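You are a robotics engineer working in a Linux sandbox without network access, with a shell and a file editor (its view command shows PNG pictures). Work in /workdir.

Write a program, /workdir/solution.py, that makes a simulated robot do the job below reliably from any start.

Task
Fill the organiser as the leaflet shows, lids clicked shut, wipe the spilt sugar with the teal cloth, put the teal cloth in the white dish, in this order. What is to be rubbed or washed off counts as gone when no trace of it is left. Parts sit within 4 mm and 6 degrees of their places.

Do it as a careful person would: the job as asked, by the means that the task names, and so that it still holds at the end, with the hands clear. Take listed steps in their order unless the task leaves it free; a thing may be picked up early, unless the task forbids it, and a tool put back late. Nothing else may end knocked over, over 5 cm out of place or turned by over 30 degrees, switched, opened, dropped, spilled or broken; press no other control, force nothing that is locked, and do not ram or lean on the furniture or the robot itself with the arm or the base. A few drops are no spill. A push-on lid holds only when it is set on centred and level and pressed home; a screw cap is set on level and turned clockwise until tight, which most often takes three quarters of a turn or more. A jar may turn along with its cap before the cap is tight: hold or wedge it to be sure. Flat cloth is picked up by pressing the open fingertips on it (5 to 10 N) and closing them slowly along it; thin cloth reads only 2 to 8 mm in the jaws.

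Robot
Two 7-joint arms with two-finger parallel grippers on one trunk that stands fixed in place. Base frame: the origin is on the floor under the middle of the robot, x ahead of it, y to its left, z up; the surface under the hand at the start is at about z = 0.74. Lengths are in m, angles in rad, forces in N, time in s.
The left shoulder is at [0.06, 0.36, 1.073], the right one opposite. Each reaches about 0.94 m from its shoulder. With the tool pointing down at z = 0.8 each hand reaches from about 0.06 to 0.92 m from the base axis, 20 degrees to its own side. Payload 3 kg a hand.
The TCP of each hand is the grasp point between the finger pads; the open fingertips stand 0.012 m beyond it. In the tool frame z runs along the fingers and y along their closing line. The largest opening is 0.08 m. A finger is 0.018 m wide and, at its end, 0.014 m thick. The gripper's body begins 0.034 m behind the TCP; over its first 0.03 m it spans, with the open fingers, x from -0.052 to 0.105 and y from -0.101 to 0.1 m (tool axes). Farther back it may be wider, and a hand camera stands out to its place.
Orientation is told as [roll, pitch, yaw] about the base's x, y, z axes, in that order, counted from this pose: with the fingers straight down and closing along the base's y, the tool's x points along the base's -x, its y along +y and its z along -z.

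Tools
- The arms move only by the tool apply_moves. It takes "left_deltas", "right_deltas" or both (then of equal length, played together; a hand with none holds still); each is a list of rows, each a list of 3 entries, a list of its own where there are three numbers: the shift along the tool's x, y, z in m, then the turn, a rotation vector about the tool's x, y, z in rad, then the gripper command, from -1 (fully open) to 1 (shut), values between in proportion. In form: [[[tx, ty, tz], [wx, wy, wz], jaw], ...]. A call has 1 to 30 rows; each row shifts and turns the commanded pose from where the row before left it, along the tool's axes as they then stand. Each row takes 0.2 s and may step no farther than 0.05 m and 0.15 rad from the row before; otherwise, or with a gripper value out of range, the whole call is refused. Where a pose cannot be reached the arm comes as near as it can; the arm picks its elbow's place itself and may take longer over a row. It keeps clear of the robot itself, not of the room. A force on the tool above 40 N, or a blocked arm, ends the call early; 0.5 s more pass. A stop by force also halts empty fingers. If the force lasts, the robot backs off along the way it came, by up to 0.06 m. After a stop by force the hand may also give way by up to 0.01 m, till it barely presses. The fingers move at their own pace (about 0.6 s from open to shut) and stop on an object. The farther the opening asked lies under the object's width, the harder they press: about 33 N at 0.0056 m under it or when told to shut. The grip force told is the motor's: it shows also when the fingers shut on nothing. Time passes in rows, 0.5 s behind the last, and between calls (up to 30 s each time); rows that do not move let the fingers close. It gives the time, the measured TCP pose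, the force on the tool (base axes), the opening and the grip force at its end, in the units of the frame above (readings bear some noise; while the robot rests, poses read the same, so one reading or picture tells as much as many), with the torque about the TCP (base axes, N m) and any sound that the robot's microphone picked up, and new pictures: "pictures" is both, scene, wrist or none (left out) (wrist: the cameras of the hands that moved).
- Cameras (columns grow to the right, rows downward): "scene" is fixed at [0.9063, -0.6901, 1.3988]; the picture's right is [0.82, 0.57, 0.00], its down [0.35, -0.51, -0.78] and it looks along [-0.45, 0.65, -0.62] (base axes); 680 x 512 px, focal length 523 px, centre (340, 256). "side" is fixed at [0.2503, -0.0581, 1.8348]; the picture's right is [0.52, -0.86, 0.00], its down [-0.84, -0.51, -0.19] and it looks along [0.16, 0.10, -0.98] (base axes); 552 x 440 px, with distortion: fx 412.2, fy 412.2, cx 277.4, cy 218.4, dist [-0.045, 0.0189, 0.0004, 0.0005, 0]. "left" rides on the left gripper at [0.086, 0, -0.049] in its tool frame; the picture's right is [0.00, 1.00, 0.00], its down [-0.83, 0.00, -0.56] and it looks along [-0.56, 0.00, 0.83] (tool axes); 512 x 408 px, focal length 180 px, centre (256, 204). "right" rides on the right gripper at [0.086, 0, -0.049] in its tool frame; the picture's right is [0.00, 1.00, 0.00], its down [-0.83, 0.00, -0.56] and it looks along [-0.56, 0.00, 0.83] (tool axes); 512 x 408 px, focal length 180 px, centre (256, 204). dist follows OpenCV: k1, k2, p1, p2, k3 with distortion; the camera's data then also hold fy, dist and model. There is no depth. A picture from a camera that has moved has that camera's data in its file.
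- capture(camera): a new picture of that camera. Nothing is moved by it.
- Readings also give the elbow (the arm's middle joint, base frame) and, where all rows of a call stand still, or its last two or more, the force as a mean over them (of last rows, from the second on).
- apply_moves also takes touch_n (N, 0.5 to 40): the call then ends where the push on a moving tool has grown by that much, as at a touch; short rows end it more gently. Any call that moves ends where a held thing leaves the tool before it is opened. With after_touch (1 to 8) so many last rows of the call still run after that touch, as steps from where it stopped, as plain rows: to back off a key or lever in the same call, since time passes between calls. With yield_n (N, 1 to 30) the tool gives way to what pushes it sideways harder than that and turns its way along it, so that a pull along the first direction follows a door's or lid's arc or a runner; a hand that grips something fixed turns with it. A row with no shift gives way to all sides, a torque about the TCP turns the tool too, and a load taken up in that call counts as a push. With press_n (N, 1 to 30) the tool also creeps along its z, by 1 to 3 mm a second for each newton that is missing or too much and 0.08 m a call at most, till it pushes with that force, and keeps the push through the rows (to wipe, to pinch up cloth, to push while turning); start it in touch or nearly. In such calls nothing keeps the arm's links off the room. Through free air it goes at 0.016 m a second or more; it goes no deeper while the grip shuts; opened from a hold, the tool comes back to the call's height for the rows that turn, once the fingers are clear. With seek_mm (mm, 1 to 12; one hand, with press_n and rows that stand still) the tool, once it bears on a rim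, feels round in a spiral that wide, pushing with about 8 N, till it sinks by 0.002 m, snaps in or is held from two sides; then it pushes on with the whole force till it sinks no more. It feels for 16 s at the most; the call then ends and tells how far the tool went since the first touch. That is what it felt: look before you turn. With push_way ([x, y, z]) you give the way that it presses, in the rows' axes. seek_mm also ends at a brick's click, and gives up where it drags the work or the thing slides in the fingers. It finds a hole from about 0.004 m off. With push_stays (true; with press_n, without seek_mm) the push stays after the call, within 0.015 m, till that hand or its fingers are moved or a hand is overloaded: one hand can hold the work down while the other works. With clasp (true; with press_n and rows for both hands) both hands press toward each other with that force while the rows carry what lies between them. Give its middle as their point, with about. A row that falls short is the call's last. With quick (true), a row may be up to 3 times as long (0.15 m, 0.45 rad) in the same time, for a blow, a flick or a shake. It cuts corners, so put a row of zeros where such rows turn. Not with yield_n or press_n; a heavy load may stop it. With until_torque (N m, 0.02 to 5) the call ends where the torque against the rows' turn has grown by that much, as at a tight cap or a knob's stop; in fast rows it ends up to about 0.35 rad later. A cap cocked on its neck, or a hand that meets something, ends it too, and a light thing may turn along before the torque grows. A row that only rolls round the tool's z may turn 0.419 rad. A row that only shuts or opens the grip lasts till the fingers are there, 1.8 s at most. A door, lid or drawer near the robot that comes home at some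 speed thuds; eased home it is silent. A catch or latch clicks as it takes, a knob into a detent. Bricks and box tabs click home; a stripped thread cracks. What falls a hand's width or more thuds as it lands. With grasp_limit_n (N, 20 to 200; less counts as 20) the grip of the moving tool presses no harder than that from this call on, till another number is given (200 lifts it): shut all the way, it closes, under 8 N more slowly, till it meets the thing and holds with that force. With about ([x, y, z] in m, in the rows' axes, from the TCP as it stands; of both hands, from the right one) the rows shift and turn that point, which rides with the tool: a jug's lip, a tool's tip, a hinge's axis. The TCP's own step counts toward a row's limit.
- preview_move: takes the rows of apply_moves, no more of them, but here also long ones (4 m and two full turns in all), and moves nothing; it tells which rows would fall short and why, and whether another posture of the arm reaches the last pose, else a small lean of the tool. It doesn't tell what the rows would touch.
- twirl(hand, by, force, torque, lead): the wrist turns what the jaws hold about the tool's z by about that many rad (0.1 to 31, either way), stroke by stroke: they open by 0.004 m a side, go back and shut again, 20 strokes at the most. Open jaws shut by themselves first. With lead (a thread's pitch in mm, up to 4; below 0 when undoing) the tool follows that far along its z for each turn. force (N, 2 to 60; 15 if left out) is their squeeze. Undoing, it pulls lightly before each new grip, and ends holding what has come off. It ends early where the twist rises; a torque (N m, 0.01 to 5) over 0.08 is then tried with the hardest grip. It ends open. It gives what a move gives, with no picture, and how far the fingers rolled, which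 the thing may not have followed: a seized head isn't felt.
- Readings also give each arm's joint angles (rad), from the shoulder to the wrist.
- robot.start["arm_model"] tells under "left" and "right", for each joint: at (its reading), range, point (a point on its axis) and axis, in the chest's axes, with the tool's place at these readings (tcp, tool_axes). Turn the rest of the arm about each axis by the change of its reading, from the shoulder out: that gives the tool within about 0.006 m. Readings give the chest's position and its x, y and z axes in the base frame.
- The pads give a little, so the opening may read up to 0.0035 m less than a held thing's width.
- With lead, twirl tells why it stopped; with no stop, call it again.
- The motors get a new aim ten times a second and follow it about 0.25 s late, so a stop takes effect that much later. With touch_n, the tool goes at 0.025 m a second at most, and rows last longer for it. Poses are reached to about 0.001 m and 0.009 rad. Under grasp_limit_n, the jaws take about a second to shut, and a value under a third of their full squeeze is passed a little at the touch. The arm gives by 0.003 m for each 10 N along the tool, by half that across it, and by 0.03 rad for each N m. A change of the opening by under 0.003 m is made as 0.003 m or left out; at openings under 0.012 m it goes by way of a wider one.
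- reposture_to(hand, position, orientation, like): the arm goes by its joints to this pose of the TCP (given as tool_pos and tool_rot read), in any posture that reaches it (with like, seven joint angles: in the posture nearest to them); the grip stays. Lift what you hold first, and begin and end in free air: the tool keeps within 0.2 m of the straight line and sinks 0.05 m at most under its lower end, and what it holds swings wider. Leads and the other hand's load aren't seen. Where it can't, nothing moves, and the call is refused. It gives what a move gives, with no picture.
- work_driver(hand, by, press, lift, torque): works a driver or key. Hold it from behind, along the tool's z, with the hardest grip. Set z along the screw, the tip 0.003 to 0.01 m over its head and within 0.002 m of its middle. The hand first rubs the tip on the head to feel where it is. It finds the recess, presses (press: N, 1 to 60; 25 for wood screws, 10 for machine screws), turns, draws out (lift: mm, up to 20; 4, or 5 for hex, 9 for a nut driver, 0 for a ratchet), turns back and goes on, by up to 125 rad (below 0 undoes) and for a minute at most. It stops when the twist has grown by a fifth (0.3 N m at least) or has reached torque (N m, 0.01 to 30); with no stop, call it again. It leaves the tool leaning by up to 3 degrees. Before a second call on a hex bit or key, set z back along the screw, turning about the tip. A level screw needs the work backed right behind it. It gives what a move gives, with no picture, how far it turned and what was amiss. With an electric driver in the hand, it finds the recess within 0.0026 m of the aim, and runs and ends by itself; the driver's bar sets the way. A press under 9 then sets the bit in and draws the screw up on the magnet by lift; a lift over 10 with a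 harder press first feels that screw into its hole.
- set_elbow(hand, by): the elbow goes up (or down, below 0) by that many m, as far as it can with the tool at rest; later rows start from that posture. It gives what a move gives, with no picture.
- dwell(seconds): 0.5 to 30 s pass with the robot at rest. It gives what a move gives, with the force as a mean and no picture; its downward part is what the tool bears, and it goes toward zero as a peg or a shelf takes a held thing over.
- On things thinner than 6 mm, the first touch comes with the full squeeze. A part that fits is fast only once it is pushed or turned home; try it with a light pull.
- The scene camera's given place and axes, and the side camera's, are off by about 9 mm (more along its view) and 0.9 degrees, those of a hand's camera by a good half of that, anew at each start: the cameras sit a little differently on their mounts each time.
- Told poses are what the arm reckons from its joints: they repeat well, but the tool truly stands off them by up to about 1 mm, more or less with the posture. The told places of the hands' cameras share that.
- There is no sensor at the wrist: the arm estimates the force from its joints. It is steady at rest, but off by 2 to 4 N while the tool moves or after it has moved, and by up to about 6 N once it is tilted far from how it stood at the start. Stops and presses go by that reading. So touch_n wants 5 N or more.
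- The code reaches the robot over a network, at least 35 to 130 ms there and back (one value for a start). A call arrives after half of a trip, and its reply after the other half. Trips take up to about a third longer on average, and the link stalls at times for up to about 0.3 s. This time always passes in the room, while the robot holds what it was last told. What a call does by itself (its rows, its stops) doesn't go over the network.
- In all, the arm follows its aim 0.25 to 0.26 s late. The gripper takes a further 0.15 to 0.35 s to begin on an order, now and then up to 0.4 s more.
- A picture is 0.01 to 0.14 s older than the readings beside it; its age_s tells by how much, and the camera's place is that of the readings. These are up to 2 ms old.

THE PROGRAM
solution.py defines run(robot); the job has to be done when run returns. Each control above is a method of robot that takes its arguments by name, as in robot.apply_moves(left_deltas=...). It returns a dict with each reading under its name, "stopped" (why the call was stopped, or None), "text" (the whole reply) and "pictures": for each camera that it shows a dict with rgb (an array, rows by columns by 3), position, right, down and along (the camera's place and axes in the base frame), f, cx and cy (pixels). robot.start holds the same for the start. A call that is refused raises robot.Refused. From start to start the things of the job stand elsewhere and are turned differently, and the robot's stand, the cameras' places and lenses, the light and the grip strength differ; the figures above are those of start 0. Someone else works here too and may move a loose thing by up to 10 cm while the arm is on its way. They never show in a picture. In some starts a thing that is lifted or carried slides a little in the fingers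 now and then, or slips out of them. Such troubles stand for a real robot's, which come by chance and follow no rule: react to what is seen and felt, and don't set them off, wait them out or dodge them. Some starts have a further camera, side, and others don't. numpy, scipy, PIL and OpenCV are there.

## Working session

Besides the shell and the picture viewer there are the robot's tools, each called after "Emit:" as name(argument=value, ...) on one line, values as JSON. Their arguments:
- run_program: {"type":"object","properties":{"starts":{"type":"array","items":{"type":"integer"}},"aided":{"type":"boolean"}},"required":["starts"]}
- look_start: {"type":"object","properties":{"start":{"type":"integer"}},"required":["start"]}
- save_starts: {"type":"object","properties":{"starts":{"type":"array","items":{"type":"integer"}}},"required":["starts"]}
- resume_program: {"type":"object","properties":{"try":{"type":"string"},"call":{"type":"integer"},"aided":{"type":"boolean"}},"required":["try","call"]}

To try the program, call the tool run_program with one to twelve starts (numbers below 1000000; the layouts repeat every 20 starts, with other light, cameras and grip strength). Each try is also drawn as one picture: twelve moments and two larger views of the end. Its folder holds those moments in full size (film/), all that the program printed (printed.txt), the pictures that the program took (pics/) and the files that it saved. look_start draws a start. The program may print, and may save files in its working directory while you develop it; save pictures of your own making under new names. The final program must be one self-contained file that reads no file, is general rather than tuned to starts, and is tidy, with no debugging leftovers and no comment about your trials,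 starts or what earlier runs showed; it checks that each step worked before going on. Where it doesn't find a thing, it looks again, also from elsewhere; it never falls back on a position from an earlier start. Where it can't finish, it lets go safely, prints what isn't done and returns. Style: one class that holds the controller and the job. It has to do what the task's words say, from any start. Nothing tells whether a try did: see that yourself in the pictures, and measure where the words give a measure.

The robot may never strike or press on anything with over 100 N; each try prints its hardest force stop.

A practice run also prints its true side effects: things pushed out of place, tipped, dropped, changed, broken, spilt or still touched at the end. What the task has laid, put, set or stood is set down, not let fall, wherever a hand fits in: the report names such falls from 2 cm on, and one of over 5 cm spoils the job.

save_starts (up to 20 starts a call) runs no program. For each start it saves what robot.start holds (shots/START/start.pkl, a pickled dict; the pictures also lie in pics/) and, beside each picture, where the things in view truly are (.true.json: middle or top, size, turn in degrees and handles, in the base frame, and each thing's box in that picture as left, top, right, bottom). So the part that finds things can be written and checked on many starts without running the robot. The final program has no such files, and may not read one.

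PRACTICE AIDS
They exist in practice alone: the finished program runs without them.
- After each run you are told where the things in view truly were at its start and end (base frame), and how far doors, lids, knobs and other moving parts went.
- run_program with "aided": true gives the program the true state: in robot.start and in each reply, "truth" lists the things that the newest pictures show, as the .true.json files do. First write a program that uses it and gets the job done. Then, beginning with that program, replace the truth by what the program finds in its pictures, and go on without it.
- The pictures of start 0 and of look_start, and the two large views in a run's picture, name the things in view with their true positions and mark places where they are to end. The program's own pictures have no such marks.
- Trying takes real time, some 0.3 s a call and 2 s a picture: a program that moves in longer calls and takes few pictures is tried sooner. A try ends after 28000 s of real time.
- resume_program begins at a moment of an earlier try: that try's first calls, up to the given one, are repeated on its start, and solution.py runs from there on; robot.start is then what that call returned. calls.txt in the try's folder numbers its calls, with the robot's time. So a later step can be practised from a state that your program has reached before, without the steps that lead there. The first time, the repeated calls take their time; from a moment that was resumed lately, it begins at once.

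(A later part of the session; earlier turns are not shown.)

```bash
cd /workdir && cat src/a_geometry.py
```

```text
"""Fill the table organiser, wipe up the spilt sugar and put the cloth in the dish.

Everything is found with the two hand cameras, which are first calibrated on the
organiser's tray. Lengths are in metres and angles in radians. A pose is a 4 x 4
matrix; a thing's own frame has its origin in the middle of its underside.
"""

import itertools
from types import SimpleNamespace

import cv2
import numpy as np
from scipy.spatial import ConvexHull, cKDTree
from scipy.spatial.transform import Rotation

# ---------------------------------------------------------------------------- poses

FINGERS_DOWN = np.diag([-1.0, 1.0, -1.0, 1.0])


def pose_of(position=(0, 0, 0), roll=0.0, pitch=0.0, yaw=0.0):
    """Pose from a position and turns about the base's x, y and z axes."""
    pose = np.eye(4)
    pose[:3, :3] = Rotation.from_euler("xyz", [roll, pitch, yaw]).as_matrix()
    pose[:3, 3] = position
    return pose


def tool_pose(position, yaw=0.0, tilt=0.0, roll=0.0):
    """Pose of a hand that points down, leaning by tilt about its closing line."""
    return pose_of(position, roll, tilt, yaw) @ FINGERS_DOWN


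def small_motion(step):
    """Pose from a shift and a rotation vector."""
    pose = np.eye(4)
    pose[:3, :3] = Rotation.from_rotvec(step[3:]).as_matrix()
    pose[:3, 3] = step[:3]
    return pose


def shifted(pose, shift):
    moved = pose.copy()
    moved[:3, 3] += shift
    return moved


def raised(pose, height):
    return shifted(pose, (0, 0, height))


def inverse(pose):
    return np.linalg.inv(pose)


def transform(pose, points):
    return points @ pose[:3, :3].T + pose[:3, 3]


def heading(pose):
    return np.arctan2(pose[1, 0], pose[0, 0])


def wrapped(angle, period=2 * np.pi):
    return (angle + period / 2) % period - period / 2


def unit(vectors):
    return vectors / (np.linalg.norm(vectors, axis=-1, keepdims=True) + 1e-12)


# --------------------------------------------------------------------------- shapes

def circle(radius, z, centre=(0, 0), count=36):
    angles = np.arange(count) * 2 * np.pi / count
    return np.column_stack([centre[0] + radius * np.cos(angles),
                            centre[1] + radius * np.sin(angles), np.full(count, z)])


def rectangle(length, width, z, centre=(0, 0)):
    corners = np.array([(1, 1), (-1, 1), (-1, -1), (1, -1)]) * (length / 2, width / 2)
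    return np.column_stack([corners + centre, np.full(4, z)])


def along_loop(corners, spacing):
    """Evenly spaced points on a closed polygon, and the polygon's direction at each."""
    sides = np.roll(corners, -1, axis=0) - corners
    lengths = np.linalg.norm(sides, axis=1)
    ends = np.cumsum(lengths)
    count = max(4, round(ends[-1] / spacing))
    marks = (np.arange(count) + 0.5) * ends[-1] / count
    side = np.searchsorted(ends, marks)
    share = 1 - (ends[side] - marks) / lengths[side]
    return corners[side] + share[:, None] * sides[side], unit(sides[side])


def solid(*loops, colour=None, spacing=0.004):
    """Convex solid round some corner loops, with points spread over its surface."""
    corners = np.vstack(loops)
    hull = ConvexHull(corners)
    points, normals = [], []
    for (a, b, c), plane in zip(corners[hull.simplices], hull.equations):
        steps = int(np.ceil(max(np.linalg.norm([b - a, c - a, c - b], axis=1)) / spacing * 2))
        u, v = np.triu_indices(steps + 1)
        points.append(a + np.outer(u / steps, b - a) + np.outer(1 - v / steps, c - a))
        normals.append(np.tile(plane[:3], (len(u), 1)))
    points, normals = np.vstack(points), np.vstack(normals)
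    kept = np.unique(np.round(points / spacing).astype(int), axis=0, return_index=True)[1]
    return SimpleNamespace(corners=corners, planes=np.unique(hull.equations.round(7), axis=0),
                           points=points[kept], normals=normals[kept], colour=colour)


def block(length, width, bottom, top, colour=None, centre=(0, 0)):
    return solid(rectangle(length, width, bottom, centre),
                 rectangle(length, width, top, centre), colour=colour)


def lathed(*profile, colour=None):
    return solid(*(circle(radius, z) for radius, z in profile), colour=colour)


def shape(*solids, rims=(), turn=0.0):
    """A thing made of solids; it looks the same after a turn by `turn` (0: any turn)."""
    points = np.vstack([piece.points for piece in solids])
    return SimpleNamespace(solids=solids, rims=rims, turn=turn, points=points,
                           height=points[:, 2].max())


def cruet(body, cap):
    return shape(lathed((0.020, 0), (0.020, 0.052), (0.012, 0.068), colour=body),
                 lathed((0.014, 0.070), (0.014, 0.083), (0.009, 0.086), colour=cap))


TRAY_TOP = 0.018
POCKET_FLOOR = 0.006
SHAPES = {
    "tray": shape(block(0.148, 0.240, 0, TRAY_TOP, "birch"), turn=2 * np.pi, rims=(
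        rectangle(0.061, 0.133, TRAY_TOP, (0.034, 0.043)),
        circle(0.029, TRAY_TOP, (0.034, -0.078)),
        circle(0.021, TRAY_TOP, (-0.040, 0.078)),
        circle(0.021, TRAY_TOP, (-0.040, 0.0)),
        circle(0.018, TRAY_TOP, (-0.040, -0.078)))),
    "leaflet": shape(solid(rectangle(0.193, 0.42, 0.004), rectangle(0.002, 0.42, 0.265, (0.055, 0)),
                           colour="white", spacing=0.006), turn=2 * np.pi),
    "dish": shape(solid(*(circle(0.016, z, corner[:2], 16) for z in (0, 0.016)
                          for corner in rectangle(0.138, 0.128, 0)), colour="white"), turn=np.pi),
    "cloth": shape(block(0.11, 0.11, 0, 0.012, "teal"), turn=np.pi / 2),
    "holder": shape(block(0.131, 0.059, 0, 0.016, "black"),
                    block(0.123, 0.051, 0.016, 0.030, "black"), turn=np.pi),
    "pack": shape(block(0.113, 0.041, 0, 0.046, "tissue"), turn=np.pi),
    "cover": shape(block(0.131, 0.059, 0, 0.044, "black"), turn=np.pi),
    "flask": shape(lathed((0.028, 0), (0.028, 0.095), colour="peach"),
                   lathed((0.028, 0.095), (0.028, 0.113), colour="black"),
                   lathed((0.028, 0.113), (0.028, 0.120), colour="brown")),
    "soy": cruet("dark", "red"),
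    "vinegar": cruet("amber", "yellow"),
    "pot": shape(lathed((0.017, 0), (0.017, 0.044), colour="green"),
                 lathed((0.014, 0.044), (0.014, 0.054), colour="green"),
                 lathed((0.011, 0.054), (0.011, 0.061))),
    "cap": shape(lathed((0.0173, 0), (0.0173, 0.022), (0.0153, 0.024), colour="white")),
}


def part(seat, width, tip, sink, squeeze=40, lid=False):
    """How a part is handled.

    seat: its place in the tray's frame; width: its width between the pads; tip: the
    fingertips' height over its underside; sink: how far it goes into or over its
    partner; squeeze: the grip force; lid: whether it has to click.
    """
    return SimpleNamespace(seat=pose_of(seat, yaw=np.pi / 2), width=width, tip=tip, sink=sink,
                           squeeze=squeeze, lid=lid)


PARTS = {  # in the leaflet's order
    "holder": part((0.034, 0.043, POCKET_FLOOR), 0.051, 0.0175, 0.012),
    "pack": part((0.034, 0.043, POCKET_FLOOR + 0.003), 0.041, 0.031, 0.027, squeeze=20),
    "cover": part((0.034, 0.043, POCKET_FLOOR + 0.016), 0.059, 0.023, 0.033, lid=True),
    "flask": part((0.034, -0.078, POCKET_FLOOR), 0.056, 0.093, 0.012),
    "soy": part((-0.040, 0.078, POCKET_FLOOR), 0.028, 0.068, 0.012),
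    "vinegar": part((-0.040, 0.0, POCKET_FLOOR), 0.028, 0.068, 0.012),
    "pot": part((-0.040, -0.078, POCKET_FLOOR), 0.034, 0.029, 0.012),
    "cap": part((-0.040, -0.078, POCKET_FLOOR + 0.044), 0.0346, 0.004, 0.017, lid=True),
}

# ------------------------------------------------------------------------ the robot

HANDS = {"left": 1, "right": -1}
SHOULDERS = {hand: np.array([0.06, 0.36 * side, 1.073]) for hand, side in HANDS.items()}
FULL_OPENING = 0.08
FINGERTIP = 0.012
CAMERA_TILT = 0.597
CAMERA_MOUNT = pose_of((0.086, 0, -0.0492), pitch=-CAMERA_TILT) @ pose_of(yaw=np.pi / 2)
PALM = solid(rectangle(0.044, 0.202, -0.034), rectangle(0.060, 0.204, -0.105), spacing=0.007)
HAND_POINTS = np.vstack([piece.points for piece in (
    PALM,
    block(0.024, 0.032, -0.080, -0.044, centre=(-0.040, 0)),
    solid(rectangle(0.002, 0.03, -0.046, (0.094, 0)), rectangle(0.036, 0.03, -0.063, (0.091, 0)),
          rectangle(0.07, 0.014, -0.085, (0.062, 0))),
    solid(rectangle(0.09, 0.18, -0.105), rectangle(0.09, 0.18, -0.150), spacing=0.015))])
FINGER = (block(0.018, 0.014, -0.005, FINGERTIP, centre=(0, 0.007)),
          solid(rectangle(0.018, 0.006, -0.005, (0, 0.011)),
                rectangle(0.021, 0.014, -0.022, (0, 0.020)),
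                rectangle(0.021, 0.014, -0.036, (0, 0.020))))
FINGER_POINTS = np.vstack([piece.points for piece in FINGER])


def finger_poses(opening):
    """The two fingers' poses in the tool's frame."""
    return pose_of((0, opening / 2, 0)), pose_of((0, -opening / 2, 0), yaw=np.pi)


def wrist_centre(hand, pose):
    """About where the arm's wrist is when its tool stands at the pose."""
    along = pose[:3, 2]
    top = pose[:3, 3] - 0.207 * along
    inward = SHOULDERS[hand] - top
    return top + 0.088 * unit(inward - (inward @ along) * along)


def wrist_turn(hand, pose):
    """The tool's yaw, and how far it lies from the middle of the last joint's range."""
    offset = pose[:3, 3] - SHOULDERS[hand]
    middle = np.arctan2(offset[1], offset[0]) - HANDS[hand] * np.pi / 4
    turn = wrapped(heading(pose @ FINGERS_DOWN) - middle)
    return middle + turn, turn


def strain(hand, pose):
    """Cost of the arm's posture at a pose: 0 when easy, infinite when out of reach."""
    reach = np.linalg.norm(wrist_centre(hand, pose) - SHOULDERS[hand])
    turn = abs(wrist_turn(hand, pose)[1])
    if reach > 0.712 or reach < 0.19 or turn > 2.75:
        return np.inf
    return (max(0, reach - 0.67) * 30 + max(0, 0.28 - reach) * 20 + max(0, turn - 2.2) * 2
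            + 0.05 * turn)


def waypoints(hand, start, end, pace, turn_pace=0.14):
    """Poses from start to end on a straight line, turning the way the wrist can."""
    def coordinates(pose):
        roll, tilt, _ = Rotation.from_matrix((pose @ FINGERS_DOWN)[:3, :3]).as_euler("xyz")
        return np.array([*pose[:3, 3], wrist_turn(hand, pose)[0], tilt, roll])

    first, change = coordinates(start), coordinates(end) - coordinates(start)
    if abs(wrapped(change[3])) < 0.3:
        change[3] = wrapped(change[3])
    count = int(np.ceil(max(np.linalg.norm(change[:3]) / pace,
                            np.linalg.norm(change[3:]) / turn_pace, 1e-6)))
    return [tool_pose(step[:3], *step[3:])
            for step in first + np.outer(np.arange(1, count + 1) / count, change)]


def deltas(poses, jaw):
    """The rows of a move that leads through the poses."""
    steps = [inverse(before) @ after for before, after in zip(poses, poses[1:])]
    return [[step[:3, 3].tolist(), Rotation.from_matrix(step[:3, :3]).as_rotvec().tolist(), jaw]
            for step in steps]
```

```bash
cd /workdir && cat exp.py && cat dev.py
```

```text
import pickle
LOG=open('log.txt','w')
def log(*a): LOG.write(' '.join(map(str,a))+'\n'); LOG.flush()
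NAMES={'tissue holder':'holder','tissue pack':'pack','tissue cover':'cover','peach flask':'flask','soy sauce cruet':'soy','vinegar cruet':'vinegar','toothpick pot':'pot','toothpick cap':'cap','teal cloth':'cloth','white dish':'dish','leaflet':'leaflet','spilt sugar':'sugar'}
TILTS=(0,-0.15,0.15,-0.3,0.3,-0.45,0.45,0.6)
class Job:
    def __init__(s,robot):
        s.robot=robot; s.reading=robot.start; s.opening={h:0.08 for h in HANDS}; s.table=0.74; s.poses={}; s.truth={}; s.n=0; s.held=None
        s.note(robot.start)
    def note(s,r):
        for t in r.get('truth') or []:
            if 'centre' not in t: continue
            n=NAMES[t['name']]; old=s.truth.get(n); s.truth[n]=t
            if old and n!=s.held and np.linalg.norm(np.subtract(old['centre'],t['centre']))>0.004: log('  MOVED',n,old['centre'],t['centre'],t.get('tilt'),'t',r.get('clock'))
            if n=='sugar': s.poses['tray']=pose_of((t['centre'][0]+0.175,t['centre'][1]+0.025,0.74))
            else: s.poses[n]=pose_of((*t['centre'][:2],t.get('foot_top_z',[0.74])[0]),yaw=np.radians(t.get('yaw',0)+(90 if n in('leaflet',) else 0)))
    def tool(s,h):
        roll,tilt,yaw=s.reading[h+'_tool_rot']; return tool_pose(s.reading[h+'_tool_pos'],yaw,tilt,roll)
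    def send(s,h,rows,**k):
        for i in range(0,len(rows),30):
            r=s.reading=s.robot.apply_moves(**{h+'_deltas':rows[i:i+30]},**k); s.note(r)
            ex=[x[:230] for x in r['text'].split('\n') if not x.startswith(('left_','right_','clock','chest','left joints','right joints','stops so far')) and 'changed by as much' not in x]
            log('  ',h[0],r['clock'],r[h+'_tool_pos'],r[h+'_tool_rot'],'F',r[h+'_wrist_force'],'w',r[h+'_grip_width'],r[h+'_grip_force'],'touch' if r['stopped'] else '',ex or '', (s.held,np.round(s.truth[s.held]['centre']-s.tool(h)[:3,3],4),s.truth[s.held]['tilt']) if s.held else '')
            if r['stopped']: return False
        return True
    def jaw(s,h): return 1-2*s.opening[h]/0.08
    def move(s,h,*poses,pace=0.04,hold=0,**k):
        path=[s.tool(h)]
        for p in poses: path+=waypoints(h,path[-1],p,pace)
        return s.send(h,deltas(path+[path[-1]]*hold,s.jaw(h)),**k)
    def grip(s,h,w,**k):
        s.opening[h]=w; s.send(h,[[[0,0,0],[0,0,0],s.jaw(h)]],**k)
    def snap(s,h,tag):
        r=s.robot.capture(camera=h); s.note(r)
        d=dict(r['pictures'][h]); d['state']={k:v for k,v in s.reading.items() if k not in('pictures','arm_model','truth')}; d['truth']=dict(s.truth); d['cam']=h; d['tag']=tag; d['held']=s.held
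        pickle.dump(d,open(f'snap{s.n:03d}.pkl','wb')); log('snap',s.n,h,tag); s.n+=1
    def obstacles(s,*out):
        return cKDTree(np.vstack([transform(p,SHAPES[n].points) for n,p in s.poses.items() if n not in out]))
    def clearance(s,tree,h,pose,opening,load=None,limit=0.03):
        body=transform(pose,HAND_POINTS)
        pts=[body]+[transform(pose@f,FINGER_POINTS) for f in finger_poses(opening)]
        if load is not None: pts.append(transform(pose,load))
        gap=tree.query(np.vstack(pts),distance_upper_bound=limit)[0].min()
        w=wrist_centre(h,pose); arm=w+np.outer([0,0.15,0.3,0.45],SHOULDERS[h]-w)
        return min(gap,limit,body[:,2].min()-s.table,tree.query(arm)[0].min()-0.085)
    def route(s,h,start,end,opening,name=None,load=None,floor=0):
        tree=s.obstacles(name)
        for rise,pull in sorted(itertools.product(np.arange(0,0.35,0.02),(0,0.08,0.16)),key=lambda x:x[0]+0.3*x[1]):
            z=max(start[2,3],end[2,3],floor)+rise
            a=raised(start,z-start[2,3]); b=raised(end,z-end[2,3])
            c=[a,shifted(a,(-pull,0,0)),shifted(b,(-pull,0,0)),b] if pull else [a,b]
            path=[a]+[p for u,v in zip(c,c[1:]) for p in waypoints(h,u,v,0.02)]
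            if all(s.clearance(tree,h,p,opening,load,0.02)>=0.02 for p in path): return c+[end]
    def reaches(s,h,poses):
        path=[s.tool(h)]
        for p in poses: path+=waypoints(h,path[-1],p,0.25,0.9)
        r=s.robot.preview_move(**{h+'_deltas':deltas(path,s.jaw(h))})
        if 'fall short' in r['text']: log('   preview',r['text'][:200])
        return 'fall short' not in r['text']
    def grasps(s,h,name,base,tilt,tree,opening):
        p=PARTS[name]; height=p.tip+FINGERTIP*np.cos(tilt)+0.009*abs(np.sin(tilt)); out=[]
        own=cKDTree(SHAPES[name].points)
        if own.query(transform(tool_pose((0,0,height),0,tilt),HAND_POINTS))[0].min()<0.005: return out
        for spin in np.arange(0,2*np.pi-0.01,SHAPES[name].turn or np.pi/18):
            pose=base@tool_pose((0,0,height),spin,tilt); cost=strain(h,pose)
            if cost==np.inf: continue
            gap=s.clearance(tree,h,pose,opening,limit=0.02)
            if gap>0.005: out.append((cost+(0.02-gap)**2*1e4,pose,gap))
        return sorted(out,key=lambda x:x[0])
    def plan(s,name,goal):
        p=PARTS[name]; tree=s.obstacles(name); tree2=s.obstacles(name,*{'holder':['tray'],'pack':['holder','tray'],'cover':['holder','pack'],'cap':['pot']}.get(name,[])); plans=[]
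        for h in HANDS:
            for tilt in TILTS:
                B=s.grasps(h,name,goal,tilt,tree2,p.width+0.012)
                A=s.grasps(h,name,s.poses[name],tilt,tree,min(0.08,p.width+0.024)) if B else []
                for a in A:
                    for b in B:
                        plans.append((a[0]+b[0]+1.5*abs(tilt)+0.1*abs(wrist_turn(h,a[1])[0]-wrist_turn(h,b[1])[0]),h,tilt,a,b))
        plans.sort(key=lambda x:x[0]); bad=set(); log('plans',name,len(plans))
        for c,h,tilt,a,b in plans:
            if id(a) in bad or id(b) in bad: continue
            if len(bad)>15: break
            if not s.reaches(h,[raised(a[1],0.12),a[1]]): bad.add(id(a)); continue
            if not s.reaches(h,[raised(a[1],0.12),a[1],raised(a[1],0.1),raised(b[1],0.1),b[1]]): bad.add(id(b)); continue
            log('PLAN',name,h,'cost %.2f tilt %.2f yaw %.2f -> %.2f gaps %.4f %.4f'%(c,tilt,wrist_turn(h,a[1])[0],wrist_turn(h,b[1])[0],a[2],b[2]))
            return h,a[1],b[1]
    def travel(s,h,end,**k):
        s.move(h,*s.route(h,s.tool(h),end,s.opening[h],floor=0.9),**k)
    def park(s,h):
        s.travel(h,tool_pose((0.36,HANDS[h]*0.52,1.08),0))
    def view(s,cam,yaw,tilt):
        t=tool_pose((0,0,0),yaw,tilt); return shifted(t,cam-(t@CAMERA_MOUNT)[:3,3])
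    def fill(s,name,last):
        p=PARTS[name]; goal=s.poses['tray']@p.seat
        for attempt in range(3):
            plan=s.plan(name,goal)
            if not plan: log('NOPLAN',name); return last
            h,a,b=plan
            if last and last!=h: s.park(last)
            last=h; was=s.poses[name].copy()
            s.opening[h]=min(0.08,p.width+0.024)
            s.travel(h,raised(a,0.12)); s.snap(h,name+' high')
            if np.abs(was-s.poses[name]).max()>0.004: continue
            s.move(h,raised(a,SHAPES[name].height-p.tip+0.012)); s.snap(h,name+' low')
            if np.abs(was-s.poses[name]).max()>0.004: continue
            s.move(h,a,pace=0.01,hold=1)
            if np.abs(was-s.poses[name]).max()>0.004: s.move(h,raised(a,0.12)); continue
            break
        s.grip(h,0,grasp_limit_n=p.squeeze); s.held=name
        hold=inverse(s.tool(h))@s.poses[name]; load=transform(hold,SHAPES[name].points)
        c=inverse(a)@was; d=(hold-c)[:3,3]; d[1]=0; b=shifted(b,-b[:3,:3]@d)
        s.move(h,raised(a,0.03),pace=0.015); s.snap(h,name+' lifted')
        ok=s.move(h,*s.route(h,s.tool(h),raised(b,p.sink+0.025),p.width,name,load),pace=0.03)
        if ok: s.move(h,raised(b,p.sink+0.005),pace=0.01,hold=1)
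        s.snap(h,name+' hover')
        if s.reading[h+'_grip_width']<p.width-0.008 or not ok:
            log('LOST',name,s.truth[name]); s.reading=s.robot.dwell(seconds=3); s.note(s.reading); log(s.truth[name]); s.held=None
            s.move(h,raised(s.tool(h),0.12)); s.snap(h,name+' lost'); raise StopIteration
        s.move(h,raised(b,-0.004),pace=0.002,touch_n=8)
        err=s.tool(h)[2,3]-b[2,3]; log('depth',name,round(err,4))
        if err>0.005:
            s.send(h,[[[0,0,0],[0,0,0],1]]*3,press_n=10,seek_mm=4,push_way=list(b[2,:3]*-1)); err=s.tool(h)[2,3]-b[2,3]; log('depth seek',name,round(err,4))
        if p.lid and err<0.005:
            for f in (10,15,20,25,30): s.send(h,[[[0,0,0],[0,0,0],1]]*3,press_n=f,push_way=list(b[2,:3]*-1))
        s.grip(h,p.width+0.012); s.move(h,raised(s.tool(h),0.12)); s.held=None; s.snap(h,name+' placed')
        log('RESULT',name,np.round((s.poses[name]-goal)[:3,3],4))
        return h
def run(robot):
    s=Job(robot)
    for h,side in HANDS.items(): s.move(h,raised(s.tool(h),1.1-s.tool(h)[2,3]),tool_pose((0.36,side*0.52,1.08),0))
    for h,side in HANDS.items():
        for cam,tilt in (((0.42,0.30,1.15),0.55),((0.60,0.28,1.15),0.45),((0.47,0,1.15),0.45)):
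            s.move(h,s.view(np.array(cam)*(1,side,1),0,tilt),hold=1); s.snap(h,'survey')
        c=s.poses['tray'][:3,3]
        for turn,tilt,dist in ((-1.5,0.1,0.30),(-0.7,0.5,0.26),(0,0.0,0.26),(0.7,0.5,0.30),(1.5,0.1,0.28)):
            o=c-SHOULDERS[h]; yaw=np.arctan2(o[1],o[0])+turn
            t=tool_pose((0,0,0),yaw,tilt)@CAMERA_MOUNT
            for back in (0,0.04,0.08,0.12,0.16):
                v=s.view(c-t[:3,2]*dist-unit(o*(1,1,0))*back,yaw,tilt)
                if strain(h,v)<1 and s.clearance(s.obstacles(),h,v,0.08)>=0.03:
                    s.travel(h,v,hold=1); s.snap(h,'calib'); break
        s.park(h)
    last=None
    try:
        for name in PARTS: last=s.fill(name,last)
    except StopIteration: return
    s.travel(last,s.view(s.poses['tray'][:3,3]+(-0.15,0,0.3),0,0.45)); s.snap(last,'end')
import pickle,cv2,numpy as np,glob
from scipy.spatial.transform import Rotation as Rot
R0=np.diag([-1.,1,-1])
def rot(rpy): return Rot.from_euler('xyz',rpy).as_matrix()@R0
def load(run,i): return pickle.load(open(glob.glob(f'runs/{run}*/snap{i:03d}.pkl')[0],'rb'))
def proj(c,P):
    P=np.asarray(P,float)-c['position']
    z=P@c['along']
    return np.stack([c['cx']+c['f']*(P@c['right'])/z,c['cy']+c['f']*(P@c['down'])/z],-1)
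def grid(ims,n):
    ims=list(ims)
    H=max(i.shape[0] for i in ims);W=max(i.shape[1] for i in ims)
    ims=[cv2.copyMakeBorder(i,0,H-i.shape[0],0,W-i.shape[1],0) for i in ims]
    while len(ims)%n: ims.append(np.zeros_like(ims[0]))
    return np.vstack([np.hstack(ims[i:i+n]) for i in range(0,len(ims),n)])
def save(im,name='a'): cv2.imwrite(f'tmp/{name}.png',np.ascontiguousarray(im[:,:,::-1]) if im.ndim==3 else im)
def ortho(c,O,U,V,ur,vr,res):
    u=np.arange(ur[0],ur[1],res);v=np.arange(vr[0],vr[1],res)
    P=O+u[None,:,None]*U+v[:,None,None]*V
    q=proj(c,P).astype(np.float32)-0.5
    return cv2.remap(c['rgb'],q[...,0],q[...,1],cv2.INTER_CUBIC)
def rule(im,ur,vr,res,step=0.02):
    for u in np.arange(np.ceil(ur[0]/step)*step,ur[1],step):
        x=int(round((u-ur[0])/res)); im[::4,min(x,im.shape[1]-1)]=(255,0,255); cv2.putText(im,'%d'%round(u*1000),(x+1,10),0,0.35,(255,255,0),1)
    for v in np.arange(np.ceil(vr[0]/step)*step,vr[1],step):
        y=int(round((v-vr[0])/res)); im[min(y,im.shape[0]-1),::4]=(255,0,255); cv2.putText(im,'%d'%round(v*1000),(0,y-1),0,0.35,(255,255,0),1)
    return im
from scipy.optimize import least_squares
def fix(c,x):
    R=np.stack([c['right'],c['down'],c['along']],1); R=Rot.from_matrix(R).as_matrix()
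    d=dict(c); d['position']=c['position']+R@x[:3]; R=R@Rot.from_rotvec(x[3:6]).as_matrix()
    d['right'],d['down'],d['along']=R.T
    return d
def back(c,q,z):
    q=np.asarray(q,float)
    d=c['along']+((q[...,0]-c['cx'])/c['f'])[...,None]*c['right']+((q[...,1]-c['cy'])/c['f'])[...,None]*c['down']
    return c['position']+d*((z-c['position'][2])/d[...,2])[...,None]
def top(c,z,xr,yr,res):
    return ortho(c,np.array([0,0,z]),np.array([0,1.,0]),np.array([1.,0,0]),yr,xr,res)
def texcal(cs,x0=None,verbose=True):
    x=np.zeros(7) if x0 is None else x0.copy(); res=0.001; xr=(0.25,0.85); yr=(-0.5,0.5)
    for it,S in enumerate((16,5,3)):
        O=[];M=[]
        for c in cs:
            k=fix(c,x); im=top(k,0.74+x[6],xr,yr,res).astype(np.float32)
            X,Y=np.meshgrid(np.arange(*xr,res),np.arange(*yr,res),indexing='ij'); P=np.stack([X,Y,0*X+0.74],-1)
            v=P-k['position']; dep=v@k['along']; dist=np.linalg.norm(v,axis=-1)
            r,g,b=im[...,0]+1,im[...,1]+1,im[...,2]+1
            m=(b/r<0.45)&(g/r>0.62)&(g/r<0.88)&(r>50)&(dep>0.02)&(dep/k['f']*dist/(k['position'][2]-0.74)<0.0022)
            L=np.log(im.sum(2)+10); O.append(cv2.GaussianBlur(L,(0,0),1.2)-cv2.GaussianBlur(L,(0,0),5)); M.append(cv2.erode(m.astype(np.uint8),np.ones((49,49),np.uint8)))
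        obs=[]
        for i in range(len(cs)):
            for j in range(i):
                for a in range(45,O[0].shape[0]-45,20):
                    for b in range(45,O[0].shape[1]-45,20):
                        if not(M[i][a,b] and M[j][a,b]): continue
                        T=O[i][a-18:a+19,b-18:b+19]; r=cv2.matchTemplate(O[j][a-18-S:a+19+S,b-18-S:b+19+S],T,cv2.TM_CCOEFF_NORMED)
                        u,w=np.unravel_index(r.argmax(),r.shape)
                        if r[u,w]<0.7 or u in(0,2*S) or w in(0,2*S): continue
                        g=np.array([r[u+1,w]-r[u-1,w],r[u,w+1]-r[u,w-1]])/2
                        hxy=(r[u+1,w+1]+r[u-1,w-1]-r[u+1,w-1]-r[u-1,w+1])/4
                        H=-np.array([[r[u+1,w]+r[u-1,w]-2*r[u,w],hxy],[hxy,r[u,w+1]+r[u,w-1]-2*r[u,w]]])
                        e,V=np.linalg.eigh(H)
                        if e[0]<0.002: continue
                        d=np.array([u-S,w-S])+np.linalg.solve(H,g)
                        Pi=np.array([xr[0]+a*res,yr[0]+b*res,0.74+x[6]]); Pj=Pi+[d[0]*res,d[1]*res,0]
                        obs.append((i,j,proj(fix(cs[i],x),Pi),proj(fix(cs[j],x),Pj),(V*np.sqrt(e/0.2)).T))
        I=np.array([o[0] for o in obs]);J=np.array([o[1] for o in obs]);Qi=np.array([o[2] for o in obs]);Qj=np.array([o[3] for o in obs]);W=np.array([o[4] for o in obs])
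        def f(x):
            A=np.zeros((len(obs),3));Bb=A.copy()
            for n,c in enumerate(cs):
                k=fix(c,x); A[I==n]=back(k,Qi[I==n],0.74+x[6]); Bb[J==n]=back(k,Qj[J==n],0.74+x[6])
            return np.einsum('nij,nj->ni',W,(A-Bb)[:,:2]).ravel()*1000
        s=least_squares(f,x,loss='cauchy',f_scale=1.0 if it==0 else 0.3,x_scale=0.001); x=s.x
        if verbose: print(len(obs),np.round(x[:3]*1000,2),np.round(np.degrees(x[3:6]),3),round(x[6]*1000,2),np.median(np.abs(s.fun)))
    return x
```

```bash
cd /workdir && ls runs && echo && cut -c1-260 runs/010_start1/log.txt | tail -60; echo ------; cut -c1-260 runs/010_start2/log.txt | grep -E "MOVED|LOST|NOPLAN|PLAN|RESULT|snap" | head -60
```

```text
002_start0
003_start0
004_start0
005_start0
006_start0
007_start0
008_start0
009_start0
010_start1
010_start10
010_start2

   l 3.0 [0.3599, 0.5196, 1.0793] [-0.005, -0.002, 0.0] F [3.6, -1.2, -0.5] w 0.08 0.0   
   r 6.0 [0.3591, -0.52, 1.0803] [0.002, 0.0, 0.002] F [1.5, -0.6, 1.9] w 0.08 0.0   
   l 8.4 [0.4674, 0.3, 1.0627] [0.003, 0.551, 0.0] F [3.2, 1.7, -3.8] w 0.08 0.0   
snap 0 left survey
   l 10.5 [0.6557, 0.28, 1.0686] [0.002, 0.448, -0.002] F [4.0, -0.9, -3.1] w 0.08 0.0   
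snap 1 left survey
   l 13.0 [0.5265, -0.0003, 1.069] [0.002, 0.448, -0.002] F [3.2, 1.0, -4.4] w 0.08 0.0   
snap 2 left survey
   l 18.2 [0.7026, -0.0212, 0.9462] [0.0, 0.096, -2.112] F [1.5, 0.8, -0.8] w 0.08 0.1   
snap 3 left calib
   l 21.0 [0.6112, -0.0545, 0.9144] [-0.005, 0.497, -1.326] F [1.3, -0.6, -1.0] w 0.08 0.0   
snap 4 left calib
   l 23.8 [0.6214, -0.0393, 0.9056] [0.005, -0.004, -0.616] F [2.5, 0.9, -3.1] w 0.08 0.0   
snap 5 left calib
   l 26.8 [0.6276, -0.0267, 0.9546] [0.002, 0.504, 0.078] F [3.9, 1.6, -1.5] w 0.08 0.0   
snap 6 left calib
   l 29.7 [0.6368, -0.1166, 0.9283] [0.0, 0.096, 0.883] F [2.5, 0.6, 0.3] w 0.08 0.0   
snap 7 left calib
   l 35.2 [0.3604, 0.5207, 1.0782] [0.0, 0.0, -0.002] F [1.1, 0.4, 0.0] w 0.08 0.0   
   r 37.5 [0.4681, -0.2994, 1.0624] [-0.003, 0.544, 0.0] F [-1.4, -0.5, -0.5] w 0.08 0.0   
snap 8 right survey
   r 39.5 [0.6566, -0.2813, 1.067] [0.002, 0.457, 0.002] F [-0.7, -1.9, -0.4] w 0.08 0.1   
snap 9 right survey
   r 42.2 [0.5266, 0.0009, 1.0689] [0.0, 0.449, 0.0] F [-1.3, -2.2, -0.9] w 0.08 0.0   
snap 10 right survey
   r 46.0 [0.6402, -0.0212, 0.9463] [-0.003, 0.099, -1.065] F [-0.4, -1.1, 0.4] w 0.08 0.0   
snap 11 right calib
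   r 48.8 [0.6951, -0.0825, 0.9142] [0.002, 0.501, -0.262] F [-2.1, -1.4, -1.2] w 0.08 0.2   
snap 12 right calib
   r 51.6 [0.6161, -0.1002, 0.9057] [0.0, -0.002, 0.436] F [-1.1, -0.5, 0.0] w 0.08 0.1   
snap 13 right calib
   r 54.6 [0.679, -0.054, 0.9542] [-0.005, 0.499, 1.133] F [-0.3, -1.2, -0.7] w 0.08 0.2   
snap 14 right calib
   r 57.4 [0.689, -0.1242, 0.9288] [0.003, 0.101, 1.941] F [-1.3, -1.3, 0.5] w 0.08 0.1   
snap 15 right calib
   r 62.0 [0.3582, -0.5197, 1.0792] [0.003, 0.0, -0.002] F [0.1, -1.4, 1.5] w 0.08 0.0   
plans holder 6
PLAN holder left cost 0.19 tilt 0.00 yaw -0.58 -> -1.57 gaps 0.0200 0.0200
   l 66.8 [0.7417, 0.2653, 0.8905] [-0.002, -0.003, -0.572] F [1.3, 0.5, -0.8] w 0.075 0.2   
snap 16 left holder high
   l 68.2 [0.7411, 0.2653, 0.7941] [-0.002, 0.001, -0.576] F [2.8, -2.1, -1.9] w 0.075 0.0   
snap 17 left holder low
   l 69.7 [0.7407, 0.2653, 0.7694] [-0.003, 0.001, -0.576] F [3.7, -0.3, -1.7] w 0.075 0.0   
   l 71.5 [0.7404, 0.2651, 0.7698] [0.002, 0.0, -0.575] F [3.4, -0.6, -0.8] w 0.0506 38.2   
   l 72.5 [0.7412, 0.2648, 0.7981] [-0.002, 0.002, -0.581] F [1.1, -0.5, -2.5] w 0.0506 37.9   ('holder', array([-0.0002,  0.0002, -0.0141]), 0)
snap 18 left holder lifted
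   l 74.4 [0.7298, 0.1732, 0.8333] [0.002, 0.003, -0.888] F [3.2, 1.9, 0.3] w 0.0002 0.1 touch ['stopped in row 6 (left hand): the held thing left the tool; the commanded pose is now the measured one'] ('holder', array([ 0.0042,  0.0508, -0.0783]), 0)
snap 19 left holder hover
LOST holder {'name': 'tissue holder', 'centre': [0.734, 0.224, 0.755], 'size': [0.131, 0.059, 0.03], 'yaw': -41.0, 'tilt': 0, 'foot_top_z': [0.74, 0.77]}
{'name': 'tissue holder', 'centre': [0.734, 0.224, 0.755], 'size': [0.131, 0.059, 0.03], 'yaw': -41.0, 'tilt': 0, 'foot_top_z': [0.74, 0.77]}
   l 79.4 [0.7302, 0.1734, 0.9527] [0.002, 0.003, -0.888] F [3.4, -0.5, -0.8] w 0.0 26.8   
snap 20 left holder lost
------
snap 0 left survey
snap 1 left survey
snap 2 left survey
snap 3 left calib
snap 4 left calib
snap 5 left calib
snap 6 left calib
snap 7 left calib
snap 8 right survey
snap 9 right survey
snap 10 right survey
snap 11 right calib
snap 12 right calib
snap 13 right calib
snap 14 right calib
snap 15 right calib
PLAN holder right cost 0.15 tilt 0.00 yaw 0.59 -> 1.57 gaps 0.0200 0.0200
snap 16 right holder high
snap 17 right holder low
snap 18 right holder lifted
snap 19 right holder hover
snap 20 right holder placed
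RESULT holder [-0.  0.  0.]
PLAN pack right cost 0.23 tilt 0.00 yaw 2.67 -> 1.57 gaps 0.0175 0.0200
snap 21 right pack high
snap 22 right pack low
snap 23 right pack lifted
snap 24 right pack hover
snap 25 right pack placed
RESULT pack [0.001 0.002 0.001]
NOPLAN cover
NOPLAN flask
PLAN soy right cost 0.01 tilt 0.00 yaw 1.47 -> 1.40 gaps 0.0200 0.0200
snap 26 right soy high
snap 27 right soy low
snap 28 right soy lifted
snap 29 right soy hover
snap 30 right soy placed
RESULT soy [0.    0.001 0.   ]
PLAN vinegar right cost 0.02 tilt 0.00 yaw 1.45 -> 1.40 gaps 0.0200 0.0200
snap 31 right vinegar high
snap 32 right vinegar low
snap 33 right vinegar lifted
snap 34 right vinegar hover
snap 35 right vinegar placed
RESULT vinegar [0.001 0.    0.   ]
PLAN pot right cost 0.84 tilt -0.45 yaw 2.25 -> 2.27 gaps 0.0200 0.0183
snap 36 right pot high
snap 37 right pot low
snap 38 right pot lifted
snap 39 right pot hover
snap 40 right pot placed
RESULT pot [0.    0.001 0.   ]
PLAN cap right cost 0.13 tilt 0.00 yaw 0.14 -> 0.70 gaps 0.0200 0.0200
snap 41 right cap high
snap 42 right cap low
snap 43 right cap lifted
snap 44 right cap hover
   r 199.1 [0.5312, -0.1522, 0.8061] [0.0, -0.007, 0.702] F [-4.0, -1.6, 19.3] w 0.0347 29.8  ['heard: snap'] ('cap', array([-0.0002,  0.0002, -0.0041]), 0)
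snap 45 right cap placed
```

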